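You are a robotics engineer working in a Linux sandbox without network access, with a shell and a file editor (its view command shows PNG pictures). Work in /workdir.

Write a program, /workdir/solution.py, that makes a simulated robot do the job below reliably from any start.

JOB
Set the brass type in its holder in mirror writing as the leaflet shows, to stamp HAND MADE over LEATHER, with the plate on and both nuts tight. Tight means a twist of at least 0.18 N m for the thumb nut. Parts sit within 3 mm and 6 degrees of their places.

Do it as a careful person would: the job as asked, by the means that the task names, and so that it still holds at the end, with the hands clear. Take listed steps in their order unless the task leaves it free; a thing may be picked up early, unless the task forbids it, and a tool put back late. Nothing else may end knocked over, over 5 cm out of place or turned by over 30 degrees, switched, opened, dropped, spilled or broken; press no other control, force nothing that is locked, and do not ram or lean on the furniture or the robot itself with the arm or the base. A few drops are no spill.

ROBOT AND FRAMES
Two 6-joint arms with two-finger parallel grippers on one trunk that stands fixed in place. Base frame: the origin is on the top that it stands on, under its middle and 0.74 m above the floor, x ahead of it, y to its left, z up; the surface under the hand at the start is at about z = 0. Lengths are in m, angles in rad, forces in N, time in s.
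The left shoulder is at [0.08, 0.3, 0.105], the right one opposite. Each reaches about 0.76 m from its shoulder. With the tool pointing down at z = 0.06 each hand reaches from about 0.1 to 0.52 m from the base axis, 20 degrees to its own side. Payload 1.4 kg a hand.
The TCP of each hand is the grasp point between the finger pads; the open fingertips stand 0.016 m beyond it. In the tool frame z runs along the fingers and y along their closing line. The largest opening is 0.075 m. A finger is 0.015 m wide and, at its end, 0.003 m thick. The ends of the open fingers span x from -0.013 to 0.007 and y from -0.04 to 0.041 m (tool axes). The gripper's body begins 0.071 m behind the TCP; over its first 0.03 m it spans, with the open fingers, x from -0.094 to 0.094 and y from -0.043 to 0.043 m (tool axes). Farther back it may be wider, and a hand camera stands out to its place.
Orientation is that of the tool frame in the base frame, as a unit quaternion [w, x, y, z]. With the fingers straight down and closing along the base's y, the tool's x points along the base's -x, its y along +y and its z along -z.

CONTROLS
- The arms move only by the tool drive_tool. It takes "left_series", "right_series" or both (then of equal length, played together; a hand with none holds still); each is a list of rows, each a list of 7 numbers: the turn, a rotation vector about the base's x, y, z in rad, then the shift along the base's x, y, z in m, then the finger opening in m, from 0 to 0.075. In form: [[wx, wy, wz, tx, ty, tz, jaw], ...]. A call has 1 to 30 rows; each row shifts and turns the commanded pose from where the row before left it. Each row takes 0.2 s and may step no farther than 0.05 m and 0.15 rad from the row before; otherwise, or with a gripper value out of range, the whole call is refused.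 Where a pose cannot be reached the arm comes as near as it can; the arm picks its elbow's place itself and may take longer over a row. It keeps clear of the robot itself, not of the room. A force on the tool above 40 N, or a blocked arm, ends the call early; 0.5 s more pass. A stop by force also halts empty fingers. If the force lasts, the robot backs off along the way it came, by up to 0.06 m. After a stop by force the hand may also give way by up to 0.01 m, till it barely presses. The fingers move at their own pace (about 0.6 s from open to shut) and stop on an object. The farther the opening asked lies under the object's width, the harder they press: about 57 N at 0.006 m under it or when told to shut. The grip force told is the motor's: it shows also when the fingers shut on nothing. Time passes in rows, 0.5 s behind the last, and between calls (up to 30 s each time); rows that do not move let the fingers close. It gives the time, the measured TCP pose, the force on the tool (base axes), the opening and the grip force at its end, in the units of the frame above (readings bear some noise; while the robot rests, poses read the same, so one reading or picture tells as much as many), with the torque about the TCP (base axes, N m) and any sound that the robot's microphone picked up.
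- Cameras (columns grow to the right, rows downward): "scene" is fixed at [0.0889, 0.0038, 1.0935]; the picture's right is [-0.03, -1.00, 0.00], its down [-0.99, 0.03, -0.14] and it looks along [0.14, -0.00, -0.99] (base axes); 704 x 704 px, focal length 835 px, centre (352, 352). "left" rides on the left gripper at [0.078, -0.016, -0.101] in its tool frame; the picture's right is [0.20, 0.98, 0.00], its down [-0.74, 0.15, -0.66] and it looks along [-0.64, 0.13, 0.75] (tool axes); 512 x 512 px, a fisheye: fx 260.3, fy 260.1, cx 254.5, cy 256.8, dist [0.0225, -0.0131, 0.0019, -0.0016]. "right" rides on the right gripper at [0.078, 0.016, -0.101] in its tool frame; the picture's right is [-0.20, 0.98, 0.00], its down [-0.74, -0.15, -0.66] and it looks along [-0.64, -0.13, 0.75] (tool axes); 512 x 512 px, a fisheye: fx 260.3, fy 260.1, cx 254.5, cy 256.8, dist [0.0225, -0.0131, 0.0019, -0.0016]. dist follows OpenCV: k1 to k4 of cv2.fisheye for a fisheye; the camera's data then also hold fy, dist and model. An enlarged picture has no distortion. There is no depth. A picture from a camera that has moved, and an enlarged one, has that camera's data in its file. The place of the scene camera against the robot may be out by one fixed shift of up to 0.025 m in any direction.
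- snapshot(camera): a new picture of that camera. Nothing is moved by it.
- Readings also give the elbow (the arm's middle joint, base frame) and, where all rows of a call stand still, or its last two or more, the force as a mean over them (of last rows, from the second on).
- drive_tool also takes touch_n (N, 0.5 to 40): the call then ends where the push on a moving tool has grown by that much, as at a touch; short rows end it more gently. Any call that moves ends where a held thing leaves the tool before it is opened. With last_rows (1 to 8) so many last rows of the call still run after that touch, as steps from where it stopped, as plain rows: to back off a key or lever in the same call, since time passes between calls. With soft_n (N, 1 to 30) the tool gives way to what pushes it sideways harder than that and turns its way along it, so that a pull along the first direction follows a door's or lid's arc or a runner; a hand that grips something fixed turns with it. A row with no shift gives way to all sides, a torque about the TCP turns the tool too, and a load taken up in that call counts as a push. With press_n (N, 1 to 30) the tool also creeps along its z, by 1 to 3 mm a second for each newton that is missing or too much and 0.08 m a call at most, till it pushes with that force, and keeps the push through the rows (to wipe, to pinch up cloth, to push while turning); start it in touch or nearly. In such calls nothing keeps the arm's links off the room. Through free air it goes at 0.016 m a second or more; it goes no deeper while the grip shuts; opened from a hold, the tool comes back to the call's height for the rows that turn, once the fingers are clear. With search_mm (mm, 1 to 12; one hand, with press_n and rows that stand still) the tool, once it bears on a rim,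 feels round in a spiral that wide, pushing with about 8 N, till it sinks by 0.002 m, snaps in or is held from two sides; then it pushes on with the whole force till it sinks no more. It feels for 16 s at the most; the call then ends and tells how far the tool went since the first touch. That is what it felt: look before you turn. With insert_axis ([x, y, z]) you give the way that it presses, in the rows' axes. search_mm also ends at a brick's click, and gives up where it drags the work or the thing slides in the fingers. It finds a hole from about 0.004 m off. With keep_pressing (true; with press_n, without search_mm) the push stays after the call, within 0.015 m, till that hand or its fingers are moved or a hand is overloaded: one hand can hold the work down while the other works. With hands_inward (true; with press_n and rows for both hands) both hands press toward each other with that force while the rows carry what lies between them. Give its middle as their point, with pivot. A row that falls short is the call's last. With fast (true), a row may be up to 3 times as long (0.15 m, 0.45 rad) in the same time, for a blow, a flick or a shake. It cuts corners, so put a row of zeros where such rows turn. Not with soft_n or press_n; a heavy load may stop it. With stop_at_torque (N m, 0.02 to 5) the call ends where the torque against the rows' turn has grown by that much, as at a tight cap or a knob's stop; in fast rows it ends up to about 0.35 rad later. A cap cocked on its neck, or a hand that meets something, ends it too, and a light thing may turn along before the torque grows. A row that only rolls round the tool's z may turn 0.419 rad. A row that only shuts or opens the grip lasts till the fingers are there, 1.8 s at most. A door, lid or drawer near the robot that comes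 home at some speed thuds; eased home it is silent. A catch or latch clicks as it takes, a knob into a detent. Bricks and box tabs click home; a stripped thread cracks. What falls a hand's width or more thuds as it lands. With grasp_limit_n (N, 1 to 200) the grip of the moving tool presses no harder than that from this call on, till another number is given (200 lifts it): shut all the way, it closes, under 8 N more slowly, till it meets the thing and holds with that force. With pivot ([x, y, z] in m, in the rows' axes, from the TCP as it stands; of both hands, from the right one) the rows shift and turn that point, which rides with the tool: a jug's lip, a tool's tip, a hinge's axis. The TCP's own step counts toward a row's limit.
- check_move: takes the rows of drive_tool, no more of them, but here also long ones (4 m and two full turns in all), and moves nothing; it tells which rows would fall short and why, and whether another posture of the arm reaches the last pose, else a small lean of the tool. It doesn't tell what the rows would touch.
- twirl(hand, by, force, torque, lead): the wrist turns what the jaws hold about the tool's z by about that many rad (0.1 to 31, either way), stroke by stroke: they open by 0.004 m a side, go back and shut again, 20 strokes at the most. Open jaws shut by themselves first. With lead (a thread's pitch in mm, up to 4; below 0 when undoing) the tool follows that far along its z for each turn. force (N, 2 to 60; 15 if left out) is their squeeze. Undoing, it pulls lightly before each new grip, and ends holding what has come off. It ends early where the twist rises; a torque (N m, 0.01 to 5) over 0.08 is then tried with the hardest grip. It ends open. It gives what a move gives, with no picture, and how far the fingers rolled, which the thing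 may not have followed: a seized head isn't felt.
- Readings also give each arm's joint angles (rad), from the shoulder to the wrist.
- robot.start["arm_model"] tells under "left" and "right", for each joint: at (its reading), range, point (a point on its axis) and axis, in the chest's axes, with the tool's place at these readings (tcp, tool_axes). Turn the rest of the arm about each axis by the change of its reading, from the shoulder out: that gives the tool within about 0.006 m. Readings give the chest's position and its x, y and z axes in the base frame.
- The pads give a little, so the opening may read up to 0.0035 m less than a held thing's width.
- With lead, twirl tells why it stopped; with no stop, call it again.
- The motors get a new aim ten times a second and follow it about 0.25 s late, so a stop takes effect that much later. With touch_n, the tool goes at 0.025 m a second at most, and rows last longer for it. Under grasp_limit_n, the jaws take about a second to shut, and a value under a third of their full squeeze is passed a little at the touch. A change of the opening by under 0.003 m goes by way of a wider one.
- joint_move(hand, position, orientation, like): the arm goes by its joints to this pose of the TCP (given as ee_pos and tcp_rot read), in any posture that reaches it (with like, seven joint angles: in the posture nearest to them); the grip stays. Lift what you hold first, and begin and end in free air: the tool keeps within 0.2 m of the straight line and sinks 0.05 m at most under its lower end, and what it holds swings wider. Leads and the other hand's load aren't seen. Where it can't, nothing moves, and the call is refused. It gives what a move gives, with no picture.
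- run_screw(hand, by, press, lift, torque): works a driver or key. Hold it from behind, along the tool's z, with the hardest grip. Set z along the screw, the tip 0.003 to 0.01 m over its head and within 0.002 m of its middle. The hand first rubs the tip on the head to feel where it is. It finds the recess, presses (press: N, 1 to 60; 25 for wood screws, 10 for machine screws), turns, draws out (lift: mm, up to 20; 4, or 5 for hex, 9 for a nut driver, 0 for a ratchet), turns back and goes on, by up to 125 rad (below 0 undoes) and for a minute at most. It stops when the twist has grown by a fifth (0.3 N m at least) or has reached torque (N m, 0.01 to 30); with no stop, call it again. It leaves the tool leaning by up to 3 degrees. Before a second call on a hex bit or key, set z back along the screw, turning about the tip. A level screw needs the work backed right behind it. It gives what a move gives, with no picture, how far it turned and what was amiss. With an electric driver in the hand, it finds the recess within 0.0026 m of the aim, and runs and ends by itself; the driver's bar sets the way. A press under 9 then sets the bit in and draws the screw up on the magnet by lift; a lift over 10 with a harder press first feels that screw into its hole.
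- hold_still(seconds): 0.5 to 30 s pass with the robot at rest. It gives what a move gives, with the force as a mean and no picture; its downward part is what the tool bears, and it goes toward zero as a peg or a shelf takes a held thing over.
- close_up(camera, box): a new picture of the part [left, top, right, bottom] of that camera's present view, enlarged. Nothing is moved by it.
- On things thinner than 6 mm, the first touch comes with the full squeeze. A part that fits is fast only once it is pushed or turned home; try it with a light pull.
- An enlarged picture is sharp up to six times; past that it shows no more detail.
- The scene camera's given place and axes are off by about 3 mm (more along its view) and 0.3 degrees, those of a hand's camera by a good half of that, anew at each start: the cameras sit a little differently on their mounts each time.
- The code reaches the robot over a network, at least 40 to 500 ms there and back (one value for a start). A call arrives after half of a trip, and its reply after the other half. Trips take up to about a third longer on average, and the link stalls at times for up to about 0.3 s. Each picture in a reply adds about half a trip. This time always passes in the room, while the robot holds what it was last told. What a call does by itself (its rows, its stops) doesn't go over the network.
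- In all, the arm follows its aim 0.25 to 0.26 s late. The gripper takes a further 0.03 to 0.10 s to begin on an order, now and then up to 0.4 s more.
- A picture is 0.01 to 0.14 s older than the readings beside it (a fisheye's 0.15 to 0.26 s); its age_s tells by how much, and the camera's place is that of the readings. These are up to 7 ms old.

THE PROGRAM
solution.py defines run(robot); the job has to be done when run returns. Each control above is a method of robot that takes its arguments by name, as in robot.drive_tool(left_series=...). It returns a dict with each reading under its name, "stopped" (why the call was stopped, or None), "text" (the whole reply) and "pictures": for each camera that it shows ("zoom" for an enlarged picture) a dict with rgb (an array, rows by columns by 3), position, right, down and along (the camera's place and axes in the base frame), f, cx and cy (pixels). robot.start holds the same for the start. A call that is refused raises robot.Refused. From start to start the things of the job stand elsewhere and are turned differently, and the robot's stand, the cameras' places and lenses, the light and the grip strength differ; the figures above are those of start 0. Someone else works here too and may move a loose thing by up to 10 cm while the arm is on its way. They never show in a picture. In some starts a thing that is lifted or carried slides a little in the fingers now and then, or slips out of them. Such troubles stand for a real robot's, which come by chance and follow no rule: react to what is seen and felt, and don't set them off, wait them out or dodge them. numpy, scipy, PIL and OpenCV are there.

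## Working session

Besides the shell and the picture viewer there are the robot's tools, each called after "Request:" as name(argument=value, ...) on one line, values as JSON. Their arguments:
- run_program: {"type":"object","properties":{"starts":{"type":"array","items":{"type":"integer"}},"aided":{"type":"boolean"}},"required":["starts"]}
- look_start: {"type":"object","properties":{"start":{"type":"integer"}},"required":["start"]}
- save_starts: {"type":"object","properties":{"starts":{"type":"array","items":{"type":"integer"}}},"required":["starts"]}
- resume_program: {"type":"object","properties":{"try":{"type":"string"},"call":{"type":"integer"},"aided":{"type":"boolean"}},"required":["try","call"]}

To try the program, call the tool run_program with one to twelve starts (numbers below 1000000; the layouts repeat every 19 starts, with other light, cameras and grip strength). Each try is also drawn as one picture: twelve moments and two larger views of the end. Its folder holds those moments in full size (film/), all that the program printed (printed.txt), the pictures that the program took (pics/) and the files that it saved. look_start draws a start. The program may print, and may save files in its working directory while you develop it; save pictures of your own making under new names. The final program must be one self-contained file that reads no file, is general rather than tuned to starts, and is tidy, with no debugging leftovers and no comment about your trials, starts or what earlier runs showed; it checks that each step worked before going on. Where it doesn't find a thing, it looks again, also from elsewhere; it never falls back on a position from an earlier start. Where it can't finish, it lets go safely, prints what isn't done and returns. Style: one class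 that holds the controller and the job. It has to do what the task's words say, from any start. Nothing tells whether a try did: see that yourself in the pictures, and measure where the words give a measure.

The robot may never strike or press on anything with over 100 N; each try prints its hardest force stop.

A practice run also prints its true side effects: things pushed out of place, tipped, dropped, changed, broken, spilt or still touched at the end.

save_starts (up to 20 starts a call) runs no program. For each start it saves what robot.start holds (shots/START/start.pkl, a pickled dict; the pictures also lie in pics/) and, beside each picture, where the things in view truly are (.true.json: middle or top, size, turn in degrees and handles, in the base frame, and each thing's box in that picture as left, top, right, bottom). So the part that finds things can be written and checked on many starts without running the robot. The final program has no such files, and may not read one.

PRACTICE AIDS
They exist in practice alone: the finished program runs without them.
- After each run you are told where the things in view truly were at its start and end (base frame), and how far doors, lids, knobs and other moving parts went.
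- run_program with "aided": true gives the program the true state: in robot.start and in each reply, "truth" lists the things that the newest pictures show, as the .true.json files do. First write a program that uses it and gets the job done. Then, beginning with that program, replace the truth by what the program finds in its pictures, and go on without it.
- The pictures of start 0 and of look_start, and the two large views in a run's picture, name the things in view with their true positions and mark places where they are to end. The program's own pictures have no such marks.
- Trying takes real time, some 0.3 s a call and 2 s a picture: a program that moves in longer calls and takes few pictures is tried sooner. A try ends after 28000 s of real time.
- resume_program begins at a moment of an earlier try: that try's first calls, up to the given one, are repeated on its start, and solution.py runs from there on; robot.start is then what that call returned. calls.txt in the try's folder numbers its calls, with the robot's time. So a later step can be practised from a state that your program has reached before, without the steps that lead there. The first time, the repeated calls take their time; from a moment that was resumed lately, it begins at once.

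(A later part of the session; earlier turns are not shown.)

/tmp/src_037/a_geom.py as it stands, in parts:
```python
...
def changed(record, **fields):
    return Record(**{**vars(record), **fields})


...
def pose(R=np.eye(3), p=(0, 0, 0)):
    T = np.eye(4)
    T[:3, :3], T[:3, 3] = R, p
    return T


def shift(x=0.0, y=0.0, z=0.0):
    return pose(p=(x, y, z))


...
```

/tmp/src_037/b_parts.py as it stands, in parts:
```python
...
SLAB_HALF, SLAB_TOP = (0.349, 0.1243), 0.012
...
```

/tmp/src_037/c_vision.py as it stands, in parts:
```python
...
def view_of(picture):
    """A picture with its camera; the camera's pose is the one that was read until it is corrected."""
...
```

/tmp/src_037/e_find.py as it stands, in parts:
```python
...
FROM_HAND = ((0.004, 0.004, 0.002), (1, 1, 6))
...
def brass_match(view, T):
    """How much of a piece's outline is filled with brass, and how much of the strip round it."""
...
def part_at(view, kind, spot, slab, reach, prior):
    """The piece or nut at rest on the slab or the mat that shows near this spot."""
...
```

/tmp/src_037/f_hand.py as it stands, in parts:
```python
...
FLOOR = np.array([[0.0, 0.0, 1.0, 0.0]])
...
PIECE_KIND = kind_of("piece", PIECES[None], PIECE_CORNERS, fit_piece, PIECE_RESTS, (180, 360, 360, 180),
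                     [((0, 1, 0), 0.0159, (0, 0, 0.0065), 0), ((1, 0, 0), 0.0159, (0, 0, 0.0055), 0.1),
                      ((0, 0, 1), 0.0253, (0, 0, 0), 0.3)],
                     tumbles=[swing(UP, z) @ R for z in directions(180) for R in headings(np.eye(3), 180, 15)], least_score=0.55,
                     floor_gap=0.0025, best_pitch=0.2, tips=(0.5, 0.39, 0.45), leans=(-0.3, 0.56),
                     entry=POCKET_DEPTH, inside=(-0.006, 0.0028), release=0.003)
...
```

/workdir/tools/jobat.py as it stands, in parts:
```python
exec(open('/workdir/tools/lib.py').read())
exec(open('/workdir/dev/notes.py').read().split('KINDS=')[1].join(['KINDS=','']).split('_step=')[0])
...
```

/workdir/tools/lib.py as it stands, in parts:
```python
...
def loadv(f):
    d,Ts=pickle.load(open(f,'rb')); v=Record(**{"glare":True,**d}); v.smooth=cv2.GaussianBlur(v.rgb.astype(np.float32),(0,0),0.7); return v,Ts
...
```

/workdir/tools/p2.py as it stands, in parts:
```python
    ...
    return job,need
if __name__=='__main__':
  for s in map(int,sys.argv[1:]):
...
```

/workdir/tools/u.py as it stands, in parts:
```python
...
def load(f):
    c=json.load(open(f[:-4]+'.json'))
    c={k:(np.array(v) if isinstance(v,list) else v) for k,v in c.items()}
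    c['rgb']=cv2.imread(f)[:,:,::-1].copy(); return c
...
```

View /tmp/m.png

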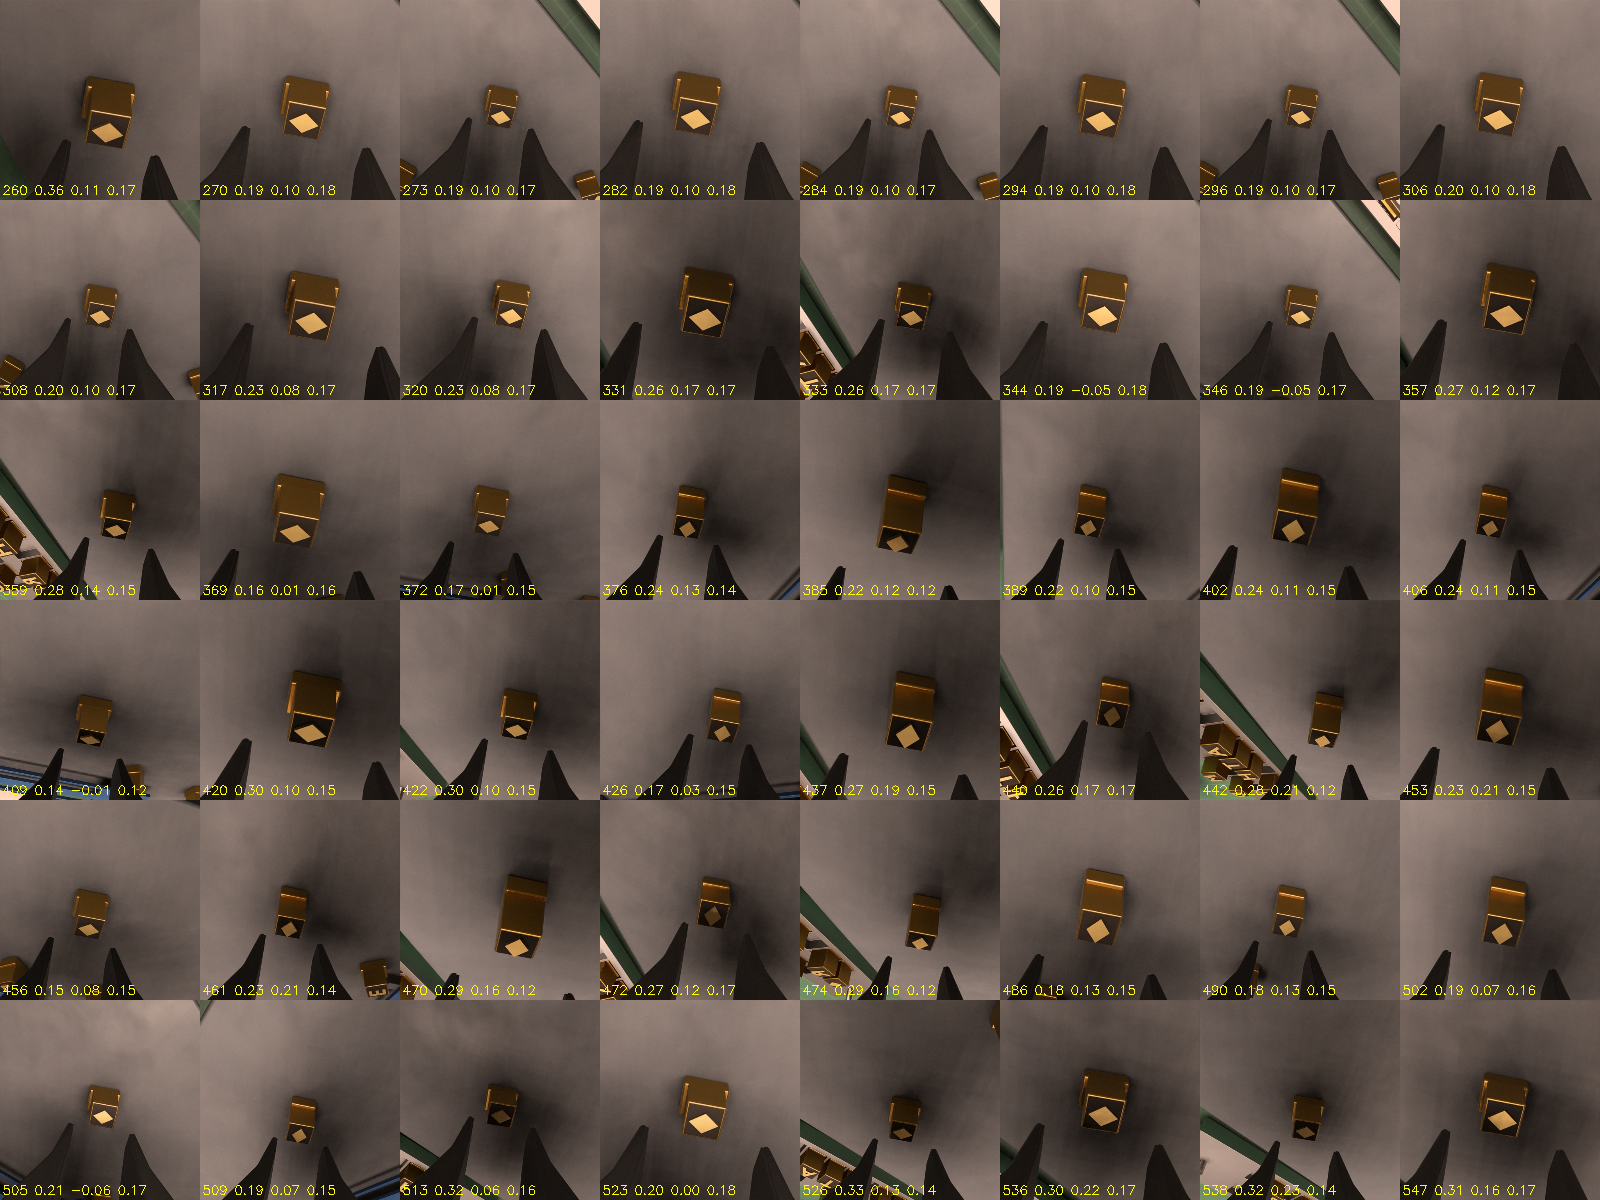

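```bash
cd /workdir && sed -n 1,28p src/e_find.py; sed -n 64,111p src/e_find.py; grep -n "def part_at" -A26 src/e_find.py; grep -n "def worth_of" -A22 src/e_find.py;  grep -n "def part_askew" -A32 src/e_find.py; grep -n "def view_of" -A16 src/*.py | cut -d- -f3-; grep -n "glare" src/*.py
```

```text
# ---------------------------------------------------------------- finding the parts

AT_REST = ((0.003, 0.003, 0.001), (0.8, 0.8, 6))     # the doubt (m, degrees) about a part on a known floor
FROM_HAND = ((0.004, 0.004, 0.002), (1, 1, 6))
ASKEW = (0.006, 8)
HEIGHTS = np.arange(0.008, 0.062, 0.0075)       # at which the middle of a part that lies askew is looked for
MM, TEMPLATE_HALF = 0.001, 19
GLYPH_HALF, GLYPH_CELL = 0.0068, 0.0004


def resting(corners, R, xy, floor):
    """The pose of a part with the turn R that stands on the floor."""
    return pose(R, (*xy[:2], floor - (corners @ R[2]).min()))


def headings(R, span, step):
    return [rz(a) @ R for a in np.radians(np.arange(0, span, step))]


def levelled(T):
    """The nearest pose with its z straight up."""
    return pose(swing(T[:3, 2], UP) @ T[:3, :3], T[:3, 3])


def beyond(T, half, points):
    """How far the points lie outside a rectangle round the pose T (below zero inside it)."""
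    return (abs(apply(inv(T), points)[..., :2]) - half).max(-1)

def brassiness(view, image):
    """How much each colour is like brass (0 to 1); where the view allows for glare, pale colours count too."""
    red, green, blue = np.moveaxis(image, -1, 0)
    yellow = (red - blue) / (red + green + blue + 40) * (green > 0.6 * red)
    if view.glare:
        return np.maximum((yellow - 0.02) / 0.05, (np.minimum(red, green) - 200) / 25).clip(0, 1)
    return ((yellow - 0.07) / 0.07).clip(0, 1)


def colours(view, points):
    return sample(view.smooth, pixels(view, points)[None])[0]


def brass_spots(view, z, masks, faces=()):
    """The middles, at the height z, of the piece-sized patches of brass in the view's part of the table.

    Brass on the masks does not count, but for more of it on the faces than a letter accounts for.
    """
    cell = 0.002
    brass, shown = flatten(changed(view, smooth=brassiness(view, view.smooth)), shift(z=z), view.low, view.high, cell)
    masked, on_face = (hidden(solids, grid_on(shift(z=z), view.low, view.high, cell), view.pose[:3, 3])
                       for solids in (masks, faces))
    brass = shown * np.where(masked, (2 * brass - 1) * on_face, brass)
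    near, around = cv2.GaussianBlur(brass, (0, 0), 3), cv2.blur(brass, (41, 41))
    j, i = np.nonzero((near == cv2.dilate(near, np.ones((7, 7)))) & (near > 0.2) & (around < 0.45))
    return at_height(np.c_[i, j] * cell + view.low, z)[np.argsort(-near[j, i])]


def brass_match(view, T):
    """How much of a piece's outline is filled with brass, and how much of the strip round it."""
    inside = apply(T, box_corners(*[np.linspace(-h, h, 5) for h in (0.0065, 0.0065, 0.0105)]))
    around = apply(T, box_corners(*[np.linspace(-h, h, 7) for h in (0.0105, 0.0115, 0.015)]))
    around = around[~covered(view, placed(T, PIECES[None].solids, 0.001) + view.decoys, around)]
    shown = [points[in_sight(view, points)] for points in (inside, around)]
    return [float(brassiness(view, colours(view, points)).mean()) if len(points) else 0.0 for points in shown]


def end_doubt(view, T):
    """How much the colour of the end that shows tells against a piece's pose: its foot is all brass, its face not."""
    facing = unit(apply(inv(T), view.pose[:3, 3]))[2]
    points = apply(T, box_corners(*[np.linspace(-0.006, 0.006, 7)] * 2, (PIECE_FACE if facing > 0 else PIECE_BOTTOM,)))
    shade = colours(view, points[shown]) if (shown := in_sight(view, points)).sum() > 20 and abs(facing) > 0.2 else None
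    if shade is None:
        return 0.0
    dim, bright = np.percentile(shade[:, 0] - shade[:, 2], (15, 85))
    mottled = np.interp((bright - dim) / (abs(bright) + 8), (0.3, 0.6), (0, 1))
    return 0.25 * (1 - mottled if facing > 0 else mottled) + np.interp(facing, (0.5, 0.7), (0, 0.07))

162:def part_at(view, kind, spot, slab, reach, prior):
163-    """The piece or nut at rest on the slab or the mat that shows near this spot."""
164-    cell = max(min(pixel_size(view, spot), 0.0007), 0.0004, reach / 40)
165-    best = Record(score=-1.0)
166-    for turns in kind.turns:
167-        for floor in (0.0, SLAB_TOP):
168-            poses = [resting(kind.corners, R, along_ray(view, spot, floor - (kind.corners @ R[2]).min()), floor) for R in turns]
169-            if unsupported(kind, poses[0], slab, floor) < reach + 0.005:
170-                for _, T in search(view, kind.shape, poses, reach, cell, 2, 80):
171-                    fit = kind.fit(view, T, prior, 2 * cell)
172-                    fit.score -= np.interp(unsupported(kind, fit.pose, slab, floor), (0.002, 0.008), (0, 0.3))
173-                    best = max(best, fit, key=lambda fit: fit.score)
174-        if best.score > 0.85 and best.letter:
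175-            break
176-    return best
177-
178-
179-def tumble_templates(kind):
180-    """For each of the kind's tumbles a row, with cells of a millimetre: its edges by direction, its sides and its face."""
181-    size = np.full(2, 2 * TEMPLATE_HALF + 1)
182-    above = Record(pose=pose(np.diag([1, -1, -1]), 0.17 * UP), dist=None, focal=(170, -170), centre=TEMPLATE_HALF,
183-                   size=size + 9, blockers=[])
184-    rows = []
185-    for T in map(pose, kind.tumbles):
186-        points, along, _ = seen_edges(above, NUT_KNURLED if kind is NUT_KIND else kind.shape, T)
187-        uv, ahead = (pixels(above, apply(T, p)) for p in (points, points + 1e-4 * along))
188-        layers = np.zeros((10, *size), np.float32)
238:def worth_of(view, kind, fit):
239-    """How much of the picture a part's fit explains, and how well."""
240-    return evidence(view, PIECES[fit.letter] if kind is PIECE_KIND else kind.shape, fit.pose) * max(0.0, fit.score)
241-
242-
243-def alike(kind, A, B):
244-    """Whether a piece or a nut looks much the same in the two poses."""
245-    same = np.diag(A[:3, :3].T @ B[:3, :3])
246-    return apart(A, B) < 0.015 and (min(abs(same[0]), same[2]) if kind is PIECE_KIND else abs(same[2])) > 0.94
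247-
248-
249-def same_way_up(before, T):
250-    """A nut's pose T, with the same face as its top as in the pose before; one on edge falls on the face that leads."""
251-    top = before[:3, 2] - UP * (before[:3, 2] @ (T - before)[:3, 3]) / NUT_RADIUS * (abs(before[2, 2]) < 0.3)
252-    return T @ OVERTURN if top @ T[:3, 2] < -0.4 else T
253-
254-
255-def nut_spots(view, z):
256-    """The places at the height z in the view's part of the table that show a nut's outline, as (score, place)."""
257-    found, bare, size = [], changed(view, blockers=[]), view.high - view.low
258-    counts = np.ceil(size / 0.09).astype(int)
259-    for middle in at_height((np.argwhere(np.ones(counts)) + 0.5) / counts * size + view.low, z):
260-        for turns in NUT_KIND.turns:
214:def part_askew(view, kind, eye, spot, reach):
215-    """The piece or nut, turned any way, that shows near the ray from the eye through the spot."""
216-    view, ground = changed(view, glare=False), placed(np.eye(4), view.ground, 0.004)
217-
218-    def footing(T):
219-        """One if a part with this pose would rest on something, less if it would hang in the air or be inside,
220-        and zero if it would hide what plainly shows."""
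221-        if hidden(placed(T, kind.shape.solids), view.plain, view.pose[:3, 3]).sum() > 1:
222-            return 0.0
223-        below = hidden(ground, T[:3, 3] - 0.012 * UP, T[:3, 3])
224-        return 1.0 if below and distance(view.ground, T[:3, 3]) > 0.0015 else 0.65
225-
226-    middles = [m for m in (eye + np.outer((HEIGHTS - eye[2]) / (spot[2] - eye[2]), spot - eye)) if in_view(view, pixels(view, m))]
227-    found = [(score * footing(T), T) for middle in middles for score, T in tumble_search(view, kind, middle, reach)]
228-    starts, best = [], Record(score=-1.0, worth=0.0)
229-    for _, T in sorted(found, key=lambda f: -f[0]):
230-        if len(starts) < 24 and not any(alike(kind, T, B) for B in starts):
231-            starts.append(T)
232-            fit = kind.fit(view, T, ASKEW, 0.0018)
233-            fit.worth = worth_of(view, kind, fit) * footing(fit.pose)
234-            best = fit if fit.worth > max(best.worth, 25) else best
235-    return best
236-
237-
238-def worth_of(view, kind, fit):
239-    """How much of the picture a part's fit explains, and how well."""
240-    return evidence(view, PIECES[fit.letter] if kind is PIECE_KIND else kind.shape, fit.pose) * max(0.0, fit.score)
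241-
242-
243-def alike(kind, A, B):
244-    """Whether a piece or a nut looks much the same in the two poses."""
245-    same = np.diag(A[:3, :3].T @ B[:3, :3])
246-    return apart(A, B) < 0.015 and (min(abs(same[0]), same[2]) if kind is PIECE_KIND else abs(same[2])) > 0.94
src/c_vision.py:3:def view_of(picture):
    """A picture with its camera; the camera's pose is the one that was read until it is corrected."""
    u, _, vt = np.linalg.svd(np.c_[picture["right"], picture["down"], picture["along"]])
    rgb, read = np.asarray(picture["rgb"]), pose(u @ vt, picture["position"])
    return Record(rgb=rgb, smooth=cv2.GaussianBlur(rgb.astype(np.float32), (0, 0), 0.7), size=np.array(rgb.shape[1::-1]),
                  read=read, pose=read, blockers=[], decoys=[], glare=True, dist=picture.get("dist"),
                  focal=np.array([picture["f"], picture.get("fy", picture["f"])]),
                  centre=np.array([picture["cx"], picture["cy"]]) - 0.5)


def pixels(view, points):
    points = (points - view.pose[:3, 3]) @ view.pose[:3, :3]
    xy, z = points[..., :2], points[..., 2:]
    if view.dist is None:
        return view.centre + view.focal * xy / np.maximum(z, 1e-3)
    r = np.linalg.norm(xy, axis=-1, keepdims=True) + 1e-12
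    t = np.arctan2(r, z)
src/c_vision.py:8:                  read=read, pose=read, blockers=[], decoys=[], glare=True, dist=picture.get("dist"),
src/e_find.py:65:    """How much each colour is like brass (0 to 1); where the view allows for glare, pale colours count too."""
src/e_find.py:68:    if view.glare:
src/e_find.py:145:    faces = refine([view], NUT_FACES, fit.pose, spread(0.0003, 0.5), 0)        # glare drowns the outer rim
src/e_find.py:216:    view, ground = changed(view, glare=False), placed(np.eye(4), view.ground, 0.004)
src/e_find.py:315:        spots = brass_spots(changed(view, glare=False), 0.0, view.decoys, view.faces)
```

```bash
cd /workdir && cat > /tmp/w1.py <<'E'
exec(open('/workdir/tools/lib.py').read())
def pic(f):
    j=json.load(open(f[:-3]+'json')); return {**j,'rgb':cv2.imread(f)[:,:,::-1].copy()}
def yel(v): r,g,b=np.moveaxis(v.smooth,-1,0); return np.median((r-b)/(r+g+b+40)*(g>0.6*r))
if __name__=='__main__':
  for n in (260,270,282,317,331,402,486,523):
    v=view_of(pic(f'/workdir/runs/037_start395/pics/{n}_zoom.png')); v.ground=[FLOOR]
    c=v.pose[:3,3]; d=v.pose[:3,:3]@np.r_[(v.size*(.5,.55)-v.centre)/v.focal,1]; spot=c+d*(0.024-c[2])/d[2]
    slab=shift(*spot[:2],SLAB_TOP); out=[]
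    for g in (True,False):
        w=changed(v,glare=g); f=part_at(w,PIECE_KIND,spot,slab,0.016,FROM_HAND); out.append('%s %.2f %s'%(f.letter,f.score,np.round(brass_match(w,f.pose),2)))
    print(n,'background %.3f'%yel(v),'| lenient',out[0],'| strict',out[1])
  for run in sorted(glob.glob('/workdir/runs/03[46]_*')):
    gains=[]
    for f in sorted(glob.glob(run+'/v*_rel.pkl'))[:40:2]:
        v,Ts=loadv(f)
        if Ts and v.dist is None:
            m=[brass_match(changed(v,glare=g),Ts[0]) for g in (True,False)]; s=[min(1,i/.3)*.9+.3*i-.6*o for i,o in m]; gains.append(s[1]-s[0])
    print(run[-12:],'strict minus lenient: median %.2f max %.2f min %.2f'%(np.median(gains),max(gains),min(gains)))
E
timeout 280 python3 /tmp/w1.py; sed -n '/^def small_parts/,/^def near_any/p' src/e_find.py | head -60
```

```text
260 background 0.067 | lenient * 0.57 [1.   0.94] | strict * 1.11 [0.95 0.01]
270 background 0.065 | lenient * 0.64 [1.   0.91] | strict * 1.17 [0.96 0.  ]
282 background 0.065 | lenient * 0.64 [1.   0.92] | strict * 1.17 [0.95 0.  ]
317 background 0.066 | lenient * 0.58 [0.98 0.9 ] | strict * 1.10 [0.93 0.  ]
331 background 0.068 | lenient * 0.57 [0.98 0.95] | strict * 1.09 [0.85 0.02]
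402 background 0.065 | lenient * 0.52 [0.74 0.93] | strict * 1.05 [0.67 0.01]
486 background 0.064 | lenient * 0.56 [0.92 0.92] | strict * 1.10 [0.89 0.  ]
523 background 0.064 | lenient * 0.62 [1.   0.87] | strict * 1.13 [0.96 0.  ]
034_start209 strict minus lenient: median -0.02 max 0.00 min -0.98
034_start210 strict minus lenient: median -0.02 max 0.00 min -1.03
034_start211 strict minus lenient: median -0.02 max 0.00 min -0.06
034_start212 strict minus lenient: median -0.03 max 0.00 min -0.24
034_start214 strict minus lenient: median -0.02 max 0.00 min -0.03
034_start216 strict minus lenient: median -0.01 max 0.01 min -0.80
034_start221 strict minus lenient: median -0.01 max -0.00 min -0.73
034_start222 strict minus lenient: median -0.01 max 0.00 min -0.99
034_start223 strict minus lenient: median -0.02 max 0.00 min -0.84
034_start224 strict minus lenient: median -0.02 max -0.00 min -0.77
034_start225 strict minus lenient: median -0.01 max 0.00 min -0.88
034_start227 strict minus lenient: median -0.02 max 0.01 min -0.05
036_start305 strict minus lenient: median -0.01 max 0.00 min -0.98
036_start308 strict minus lenient: median -0.02 max 0.00 min -1.08
036_start310 strict minus lenient: median -0.02 max 0.00 min -0.76
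036_start311 strict minus lenient: median -0.02 max 0.02 min -0.06
036_start312 strict minus lenient: median -0.01 max 0.00 min -0.91
036_start313 strict minus lenient: median -0.02 max 0.00 min -0.05
036_start314 strict minus lenient: median -0.03 max -0.01 min -0.81
036_start315 strict minus lenient: median -0.01 max 0.00 min -0.99
036_start316 strict minus lenient: median -0.01 max 0.00 min -0.13
036_start317 strict minus lenient: median -0.01 max 0.01 min -0.94
036_start321 strict minus lenient: median -0.02 max 0.00 min -0.05
036_start322 strict minus lenient: median -0.01 max 0.00 min -0.04
def small_parts(views, slab):
    """The pieces and nuts that the views show at rest on the slab or the mat."""
    parts = []

    def add(view, kind, spot, reach):
        if not covered(view, outlines_of(parts, 0.003), spot[None])[0]:
            fit = part_at(view, kind, spot, slab, reach, AT_REST)
            if fit.score > kind.least_score and not fit.letter:
                kind, fit = max((kind, fit), rival_of(view, kind, fit, slab), key=lambda found: found[1].score)
            if fit.score > kind.least_score + 0.1 and all(apart(fit.pose, p.pose) > 0.015 for p in parts):
                parts.append(part_for(kind, fit))

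    for view in views:
        for spot in brass_spots(view, 0.02, view.blockers):
            add(view, PIECE_KIND, spot, 0.014)
    spots = [(score, spot, view) for view in views for score, spot in nut_spots(view, 0.012)]
    for score, spot, view in sorted(spots, key=lambda s: -s[0])[:40]:
        add(view, NUT_KIND, spot, 0.005)
    return parts


def stray_parts(view, kind):
    """The part of this kind, if any, that the view shows best askew or on top of something, other than its decoys."""
    if kind is PIECE_KIND:
        spots = brass_spots(changed(view, glare=False), 0.0, view.decoys, view.faces)
    else:
        spots = [spot for _, spot in sorted(nut_spots(view, 0.022) + nut_spots(view, 0.042), key=lambda s: -s[0])
                 if not covered(view, view.decoys, spot)]
    fits = [part_askew(view, kind, view.pose[:3, 3], spot, 0.011) for spot in spots[:4]]
    note("askew", kind.name, [(spot.round(3).tolist(), "%.2f %.0f" % (fit.score, fit.worth)) for spot, fit in zip(spots, fits)])
    fits = [fit for fit in fits if fit.score > kind.least_score + 0.05 and distance(view.decoys, fit.pose[:3, 3]) > 0.001]
    return [changed(part_for(kind, fit, askew=True), seen_from=view.pose[:3, 3])
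            for fit in sorted(fits, key=lambda fit: fit.worth)[-1:]]


def tint_of(view, points, mix):
    """The usual share of a mix of red, green and blue in the colours at these points."""
    shades = colours(view, points)
    return float(np.median(shades @ mix / (shades.sum(1) + 40)))


def find_slab(views):
    """The slab, as high or low as it seems to the camera; unlike the mat it is not green."""
    poses = [pose(rz(np.radians(a)), (0.33, 0, SLAB_TOP + dz)) for dz in (0, -0.015, 0.015) for a in range(-110, -69)]
    fits = [refine(views, SLAB, T, spread(0.015, (0.1, 0.1, 2)), 0.006)
            for view in views for _, T in search(view, SLAB, poses, 0.28, 0.004, 12)]
    top = box_corners(np.linspace(-0.33, 0.33, 23), np.linspace(-0.11, 0.11, 9), (0,))
    return best_of(fit for fit in fits if tint_of(views[0], apply(fit.pose, top), (-1, 2, -1)) < 0.06)


def find_leaflet(views, slab):
    poses = [slab @ pose(rz(np.radians(a)), (0, 0.18, -SLAB_TOP)) for a in range(-15, 16)]
    return best_of(refine(views, LEAFLET, T, spread((0.02, 0.02, 0.001), (0.5, 0.2, 2)), 0.005)
                   for view in views for _, T in search(view, LEAFLET, poses, 0.08, 0.004, 6))


def bedded(view, slab, T):
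    """The holder that shows at T, as it comes to rest on the slab, the mat or both."""
    bottom = box_corners(np.linspace(-0.14, 0.14, 57), np.linspace(-0.033, 0.033, 9), (0,))
    for _ in range(2):
```

```bash
cd /workdir && python3 - <<'E'
import cv2,numpy as np,glob
ims=[]
for s in range(396,406):
    f=sorted(glob.glob(f'runs/037_start{s}/film/*'))[-1]; im=cv2.imread(f)
    hsv=cv2.cvtColor(im,cv2.COLOR_BGR2HSV)
    ims.append(cv2.putText(cv2.resize(im,(400,400),interpolation=cv2.INTER_AREA),str(s),(3,20),0,.7,(0,255,255),2))
print(im.shape)
cv2.imwrite('/tmp/ends.png',np.vstack([np.hstack(ims[:5]),np.hstack(ims[5:])]))
ims=[]
for s in range(396,406):
    fs=sorted(glob.glob(f'runs/037_start{s}/pics/*_zoom.png'),key=lambda f:int(f.split('/')[-1].split('_')[0]))
    ims.append(cv2.putText(cv2.resize(cv2.imread(fs[-1]),(400,400),interpolation=cv2.INTER_AREA),str(s),(3,20),0,.7,(0,255,255),2))
cv2.imwrite('/tmp/ends2.png',np.vstack([np.hstack(ims[:5]),np.hstack(ims[5:])]))
E
```

```text
(400, 640, 3)
```

View /tmp/ends.png

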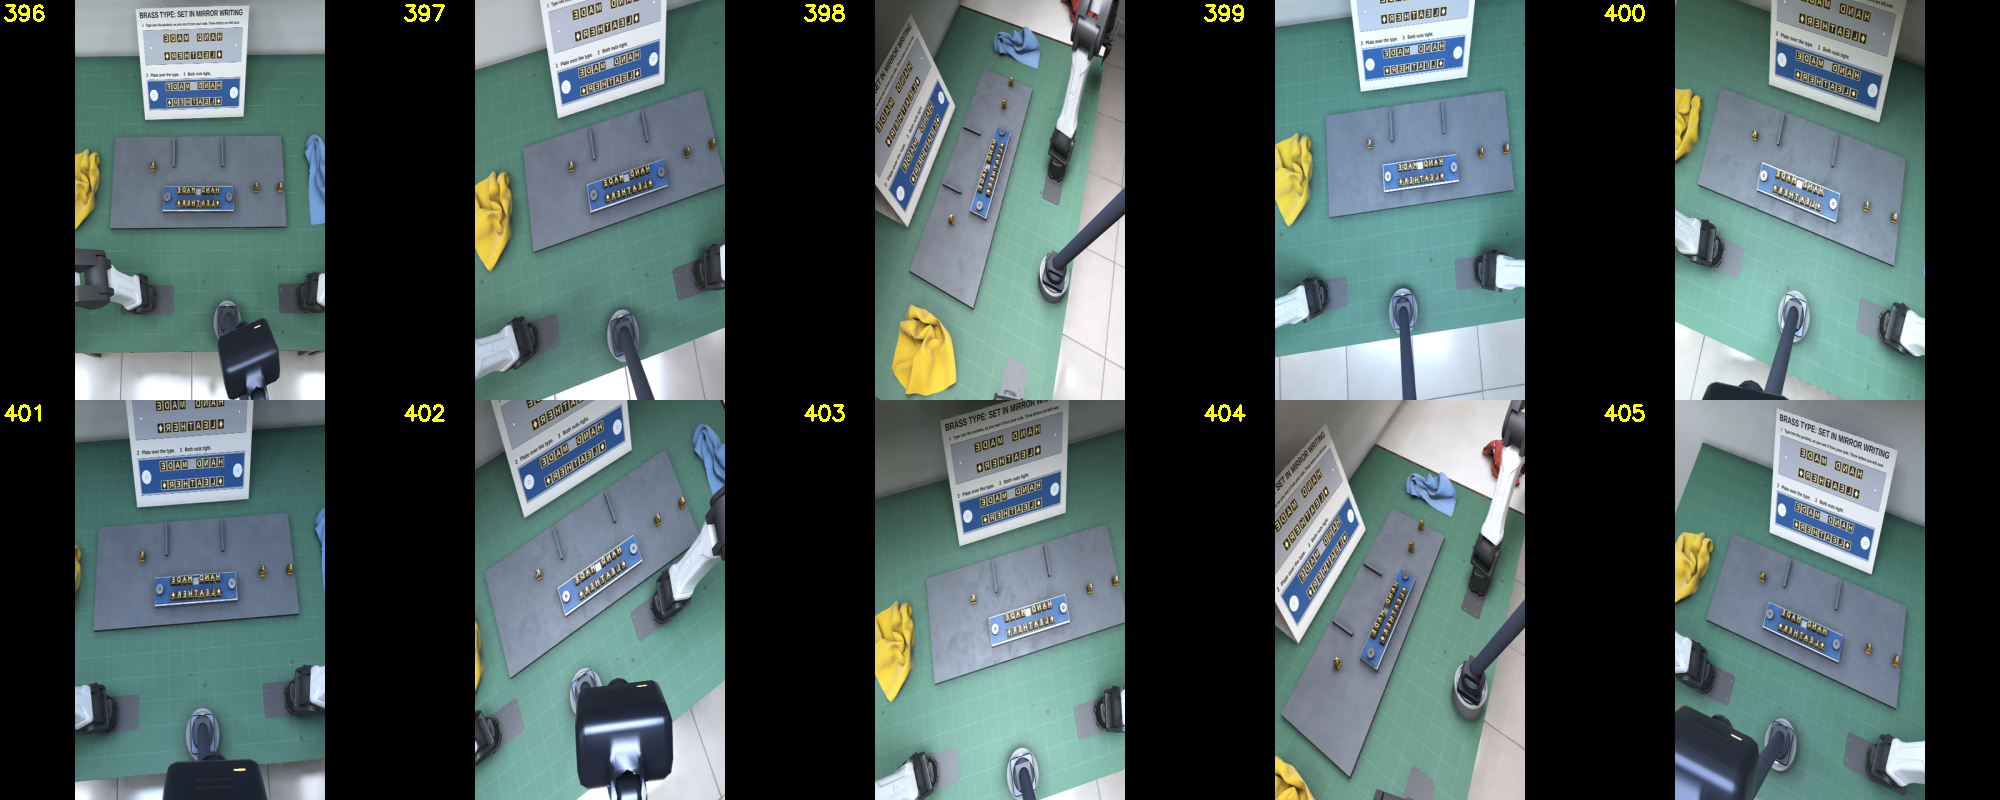

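View /tmp/ends2.png

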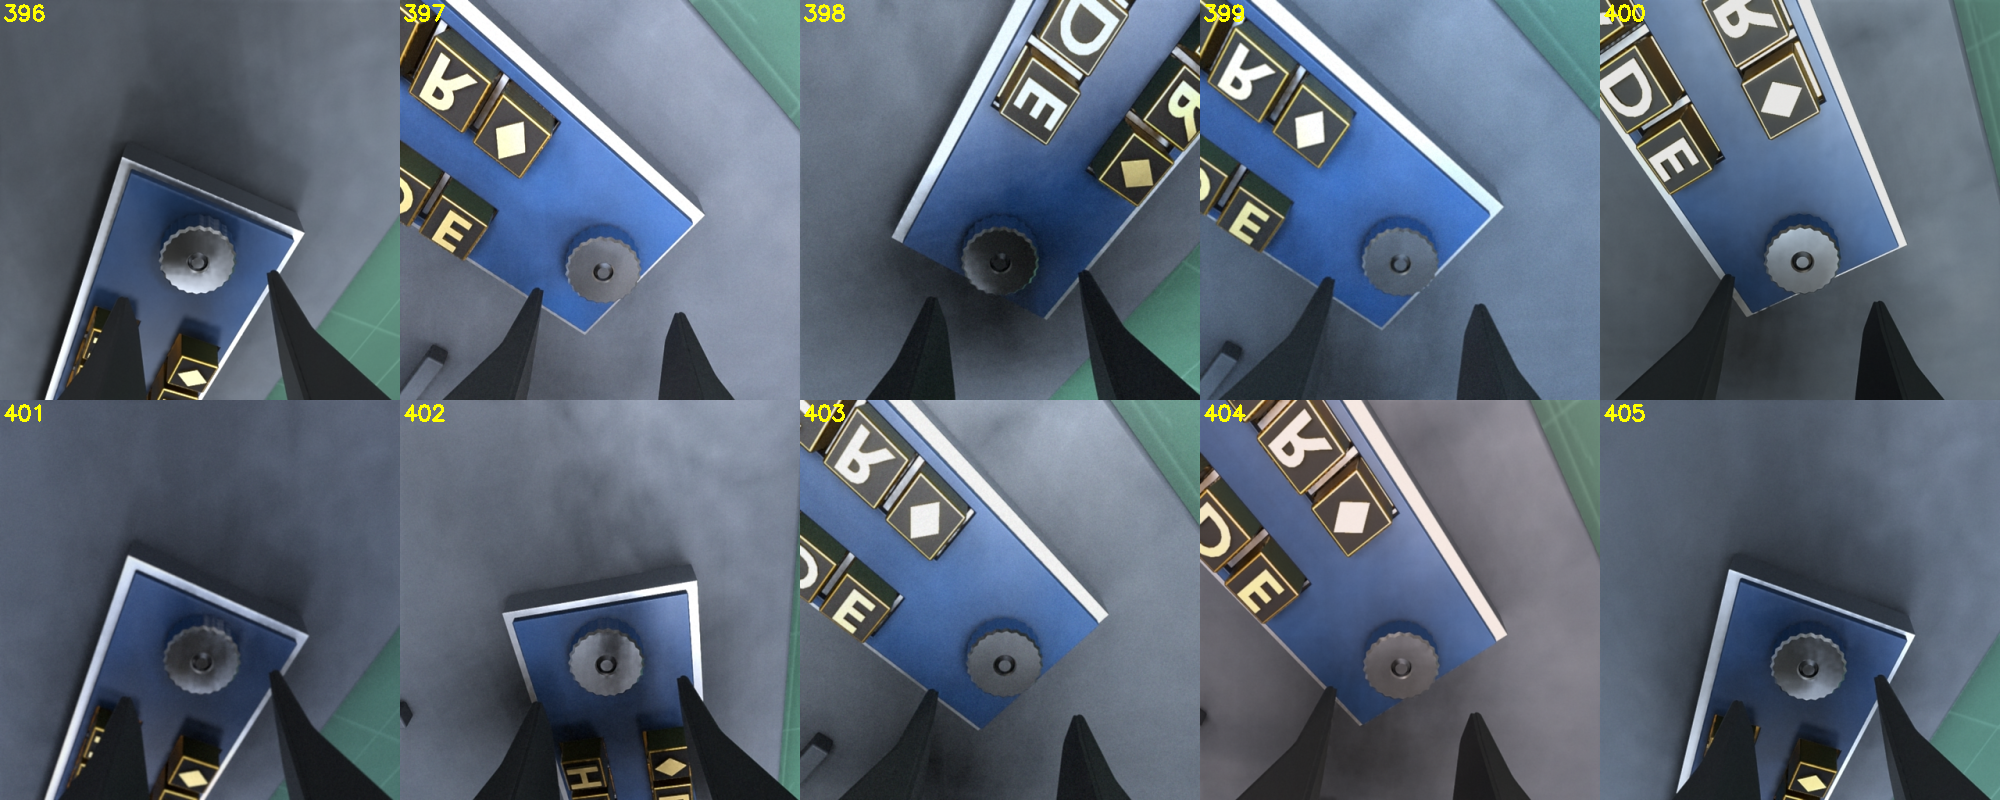

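```bash
cd /workdir; cmp solution.py /tmp/solution_037.py && echo same; wc -l solution.py; grep -n "def fit_piece" -A45 src/e_find.py; cat dev/full.py
```

```text
same
2644 solution.py
113:def fit_piece(view, T, prior, width):
114-    """Fits a piece near the pose T, with its letter if that can be read; its score tells how well."""
115-    fit = changed(refine([view], PIECES[None], T, upright_spread(T, *prior), width), letter=None)
116-    faced = fit.pose[:3, 2] @ unit(view.pose[:3, 3] - T[:3, 3]) > 0.35 and fit.share > 0.4
117-    if faced and legible(guesses := read_letter(view, fit.pose)):
118-        likeness, letter, _ = guesses[0]
119-        fit = changed(best_of(refine([view], PIECES[letter], B, upright_spread(B, *prior), width / 2)
120-                              for other, same, B in guesses[:4] if same == letter and other > likeness - 0.05), letter=letter)
121-    inside, outside = brass_match(view, fit.pose)
122-    fit.score = fit.share * min(1, inside / 0.3) * min(1, fit.count / 80) + 0.3 * (inside - 1) - 0.6 * outside \
123-        + (0.2 if fit.letter else -end_doubt(view, fit.pose))
124-    return fit
125-
126-
127-def knurling(view, T):
128-    """How clearly a nut that is seen edge-on shows stripes across its rim, as an addition to its score."""
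129-    facing = unit(apply(inv(T), view.pose[:3, 3]))
130-    if abs(facing[2]) > 0.37:
131-        return 0.0
132-    a = math.atan2(facing[1], facing[0]) + np.linspace(-0.9, 0.9, 48)
133-    rim = [at_height(NUT_RADIUS * np.c_[np.cos(a), np.sin(a)], z) for z in np.linspace(-0.003, 0.003, 5)]
134-    shade = np.sqrt(sample(view.smooth, pixels(view, apply(T, rim))).mean(2) + 10)
135-    stripes = np.median(abs(np.median(shade - cv2.blur(shade, (7, 1)), axis=0)))
136-    return float(np.interp(stripes, (0.03, 0.1, 0.3), (-0.4, 0, 0.15)))
137-
138-
139-def fit_nut(view, T, prior, width):
140-    """Fits a nut near the pose T; its score tells how well, and how free of colour its upper half is."""
141-    fit = refine([view], NUT, T, upright_spread(T, *prior), width)
142-    upper = apply(fit.pose, at_height(ring(0.008), 0)) + 0.003 * UP
143-    colour = np.median(colours(view, upper), axis=0)
144-    tint = float(np.ptp(colour) / (colour.sum() + 40))
145-    faces = refine([view], NUT_FACES, fit.pose, spread(0.0003, 0.5), 0)        # glare drowns the outer rim
146-    share = max(fit.share, 0.5 * (fit.share + faces.share) if faces.count > 75 else 0)
147-    fit.letter, fit.score = None, share * min(1, fit.count / 80) - 4 * max(0, tint - 0.09) + knurling(view, fit.pose)
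148-    return fit
149-
150-
151-def floor_under(slab, points):
152-    return np.where(beyond(slab, SLAB_HALF, points) < 0, SLAB_TOP, 0.0)
153-
154-
155-def unsupported(kind, T, slab, floor):
156-    """How far a part on this floor would reach into the slab, or have its middle beyond the slab's edge."""
157-    if floor:
158-        return beyond(slab, SLAB_HALF, T[:3, 3])
DEV.keep={'held','rel','nut','plate','sweep','blocked'}
_att=TypeSetter.attempt
def attempt(s,*a):
    if time.time()-DEV.t0>4900: raise RuntimeError('wall clock')
    return _att(s,*a)
TypeSetter.attempt=attempt
```

```bash
cd /workdir; ls; ls -ld --time-style=full-iso tries/* 2>/dev/null | tail -40; nproc; cat /tmp/w1.py; grep -n "def brass_match" -B2 -A28 src/*.py; grep -n "glare" src/*.py
```

```text
base_dev.py
dev
e1.py
e2.py
e3.py
kin.py
pics
runs
shots
solution.py
src
start0
tools
trk.py
truth_all.txt
2
exec(open('/workdir/tools/lib.py').read())
def pic(f):
    j=json.load(open(f[:-3]+'json')); return {**j,'rgb':cv2.imread(f)[:,:,::-1].copy()}
def yel(v): r,g,b=np.moveaxis(v.smooth,-1,0); return np.median((r-b)/(r+g+b+40)*(g>0.6*r))
if __name__=='__main__':
  for n in (260,270,282,317,331,402,486,523):
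    v=view_of(pic(f'/workdir/runs/037_start395/pics/{n}_zoom.png')); v.ground=[FLOOR]
    c=v.pose[:3,3]; d=v.pose[:3,:3]@np.r_[(v.size*(.5,.55)-v.centre)/v.focal,1]; spot=c+d*(0.024-c[2])/d[2]
    slab=shift(*spot[:2],SLAB_TOP); out=[]
    for g in (True,False):
        w=changed(v,glare=g); f=part_at(w,PIECE_KIND,spot,slab,0.016,FROM_HAND); out.append('%s %.2f %s'%(f.letter,f.score,np.round(brass_match(w,f.pose),2)))
    print(n,'background %.3f'%yel(v),'| lenient',out[0],'| strict',out[1])
  for run in sorted(glob.glob('/workdir/runs/03[46]_*')):
    gains=[]
    for f in sorted(glob.glob(run+'/v*_rel.pkl'))[:40:2]:
        v,Ts=loadv(f)
        if Ts and v.dist is None:
            m=[brass_match(changed(v,glare=g),Ts[0]) for g in (True,False)]; s=[min(1,i/.3)*.9+.3*i-.6*o for i,o in m]; gains.append(s[1]-s[0])
    print(run[-12:],'strict minus lenient: median %.2f max %.2f min %.2f'%(np.median(gains),max(gains),min(gains)))
src/e_find.py-90-
src/e_find.py-91-
src/e_find.py:92:def brass_match(view, T):
src/e_find.py-93-    """How much of a piece's outline is filled with brass, and how much of the strip round it."""
src/e_find.py-94-    inside = apply(T, box_corners(*[np.linspace(-h, h, 5) for h in (0.0065, 0.0065, 0.0105)]))
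src/e_find.py-95-    around = apply(T, box_corners(*[np.linspace(-h, h, 7) for h in (0.0105, 0.0115, 0.015)]))
src/e_find.py-96-    around = around[~covered(view, placed(T, PIECES[None].solids, 0.001) + view.decoys, around)]
src/e_find.py-97-    shown = [points[in_sight(view, points)] for points in (inside, around)]
src/e_find.py-98-    return [float(brassiness(view, colours(view, points)).mean()) if len(points) else 0.0 for points in shown]
src/e_find.py-99-
src/e_find.py-100-
src/e_find.py-101-def end_doubt(view, T):
src/e_find.py-102-    """How much the colour of the end that shows tells against a piece's pose: its foot is all brass, its face not."""
src/e_find.py-103-    facing = unit(apply(inv(T), view.pose[:3, 3]))[2]
src/e_find.py-104-    points = apply(T, box_corners(*[np.linspace(-0.006, 0.006, 7)] * 2, (PIECE_FACE if facing > 0 else PIECE_BOTTOM,)))
src/e_find.py-105-    shade = colours(view, points[shown]) if (shown := in_sight(view, points)).sum() > 20 and abs(facing) > 0.2 else None
src/e_find.py-106-    if shade is None:
src/e_find.py-107-        return 0.0
src/e_find.py-108-    dim, bright = np.percentile(shade[:, 0] - shade[:, 2], (15, 85))
src/e_find.py-109-    mottled = np.interp((bright - dim) / (abs(bright) + 8), (0.3, 0.6), (0, 1))
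src/e_find.py-110-    return 0.25 * (1 - mottled if facing > 0 else mottled) + np.interp(facing, (0.5, 0.7), (0, 0.07))
src/e_find.py-111-
src/e_find.py-112-
src/e_find.py-113-def fit_piece(view, T, prior, width):
src/e_find.py-114-    """Fits a piece near the pose T, with its letter if that can be read; its score tells how well."""
src/e_find.py-115-    fit = changed(refine([view], PIECES[None], T, upright_spread(T, *prior), width), letter=None)
src/e_find.py-116-    faced = fit.pose[:3, 2] @ unit(view.pose[:3, 3] - T[:3, 3]) > 0.35 and fit.share > 0.4
src/e_find.py-117-    if faced and legible(guesses := read_letter(view, fit.pose)):
src/e_find.py-118-        likeness, letter, _ = guesses[0]
src/e_find.py-119-        fit = changed(best_of(refine([view], PIECES[letter], B, upright_spread(B, *prior), width / 2)
src/e_find.py-120-                              for other, same, B in guesses[:4] if same == letter and other > likeness - 0.05), letter=letter)
src/c_vision.py:8:                  read=read, pose=read, blockers=[], decoys=[], glare=True, dist=picture.get("dist"),
src/e_find.py:65:    """How much each colour is like brass (0 to 1); where the view allows for glare, pale colours count too."""
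src/e_find.py:68:    if view.glare:
src/e_find.py:145:    faces = refine([view], NUT_FACES, fit.pose, spread(0.0003, 0.5), 0)        # glare drowns the outer rim
src/e_find.py:216:    view, ground = changed(view, glare=False), placed(np.eye(4), view.ground, 0.004)
src/e_find.py:315:        spots = brass_spots(changed(view, glare=False), 0.0, view.decoys, view.faces)
```

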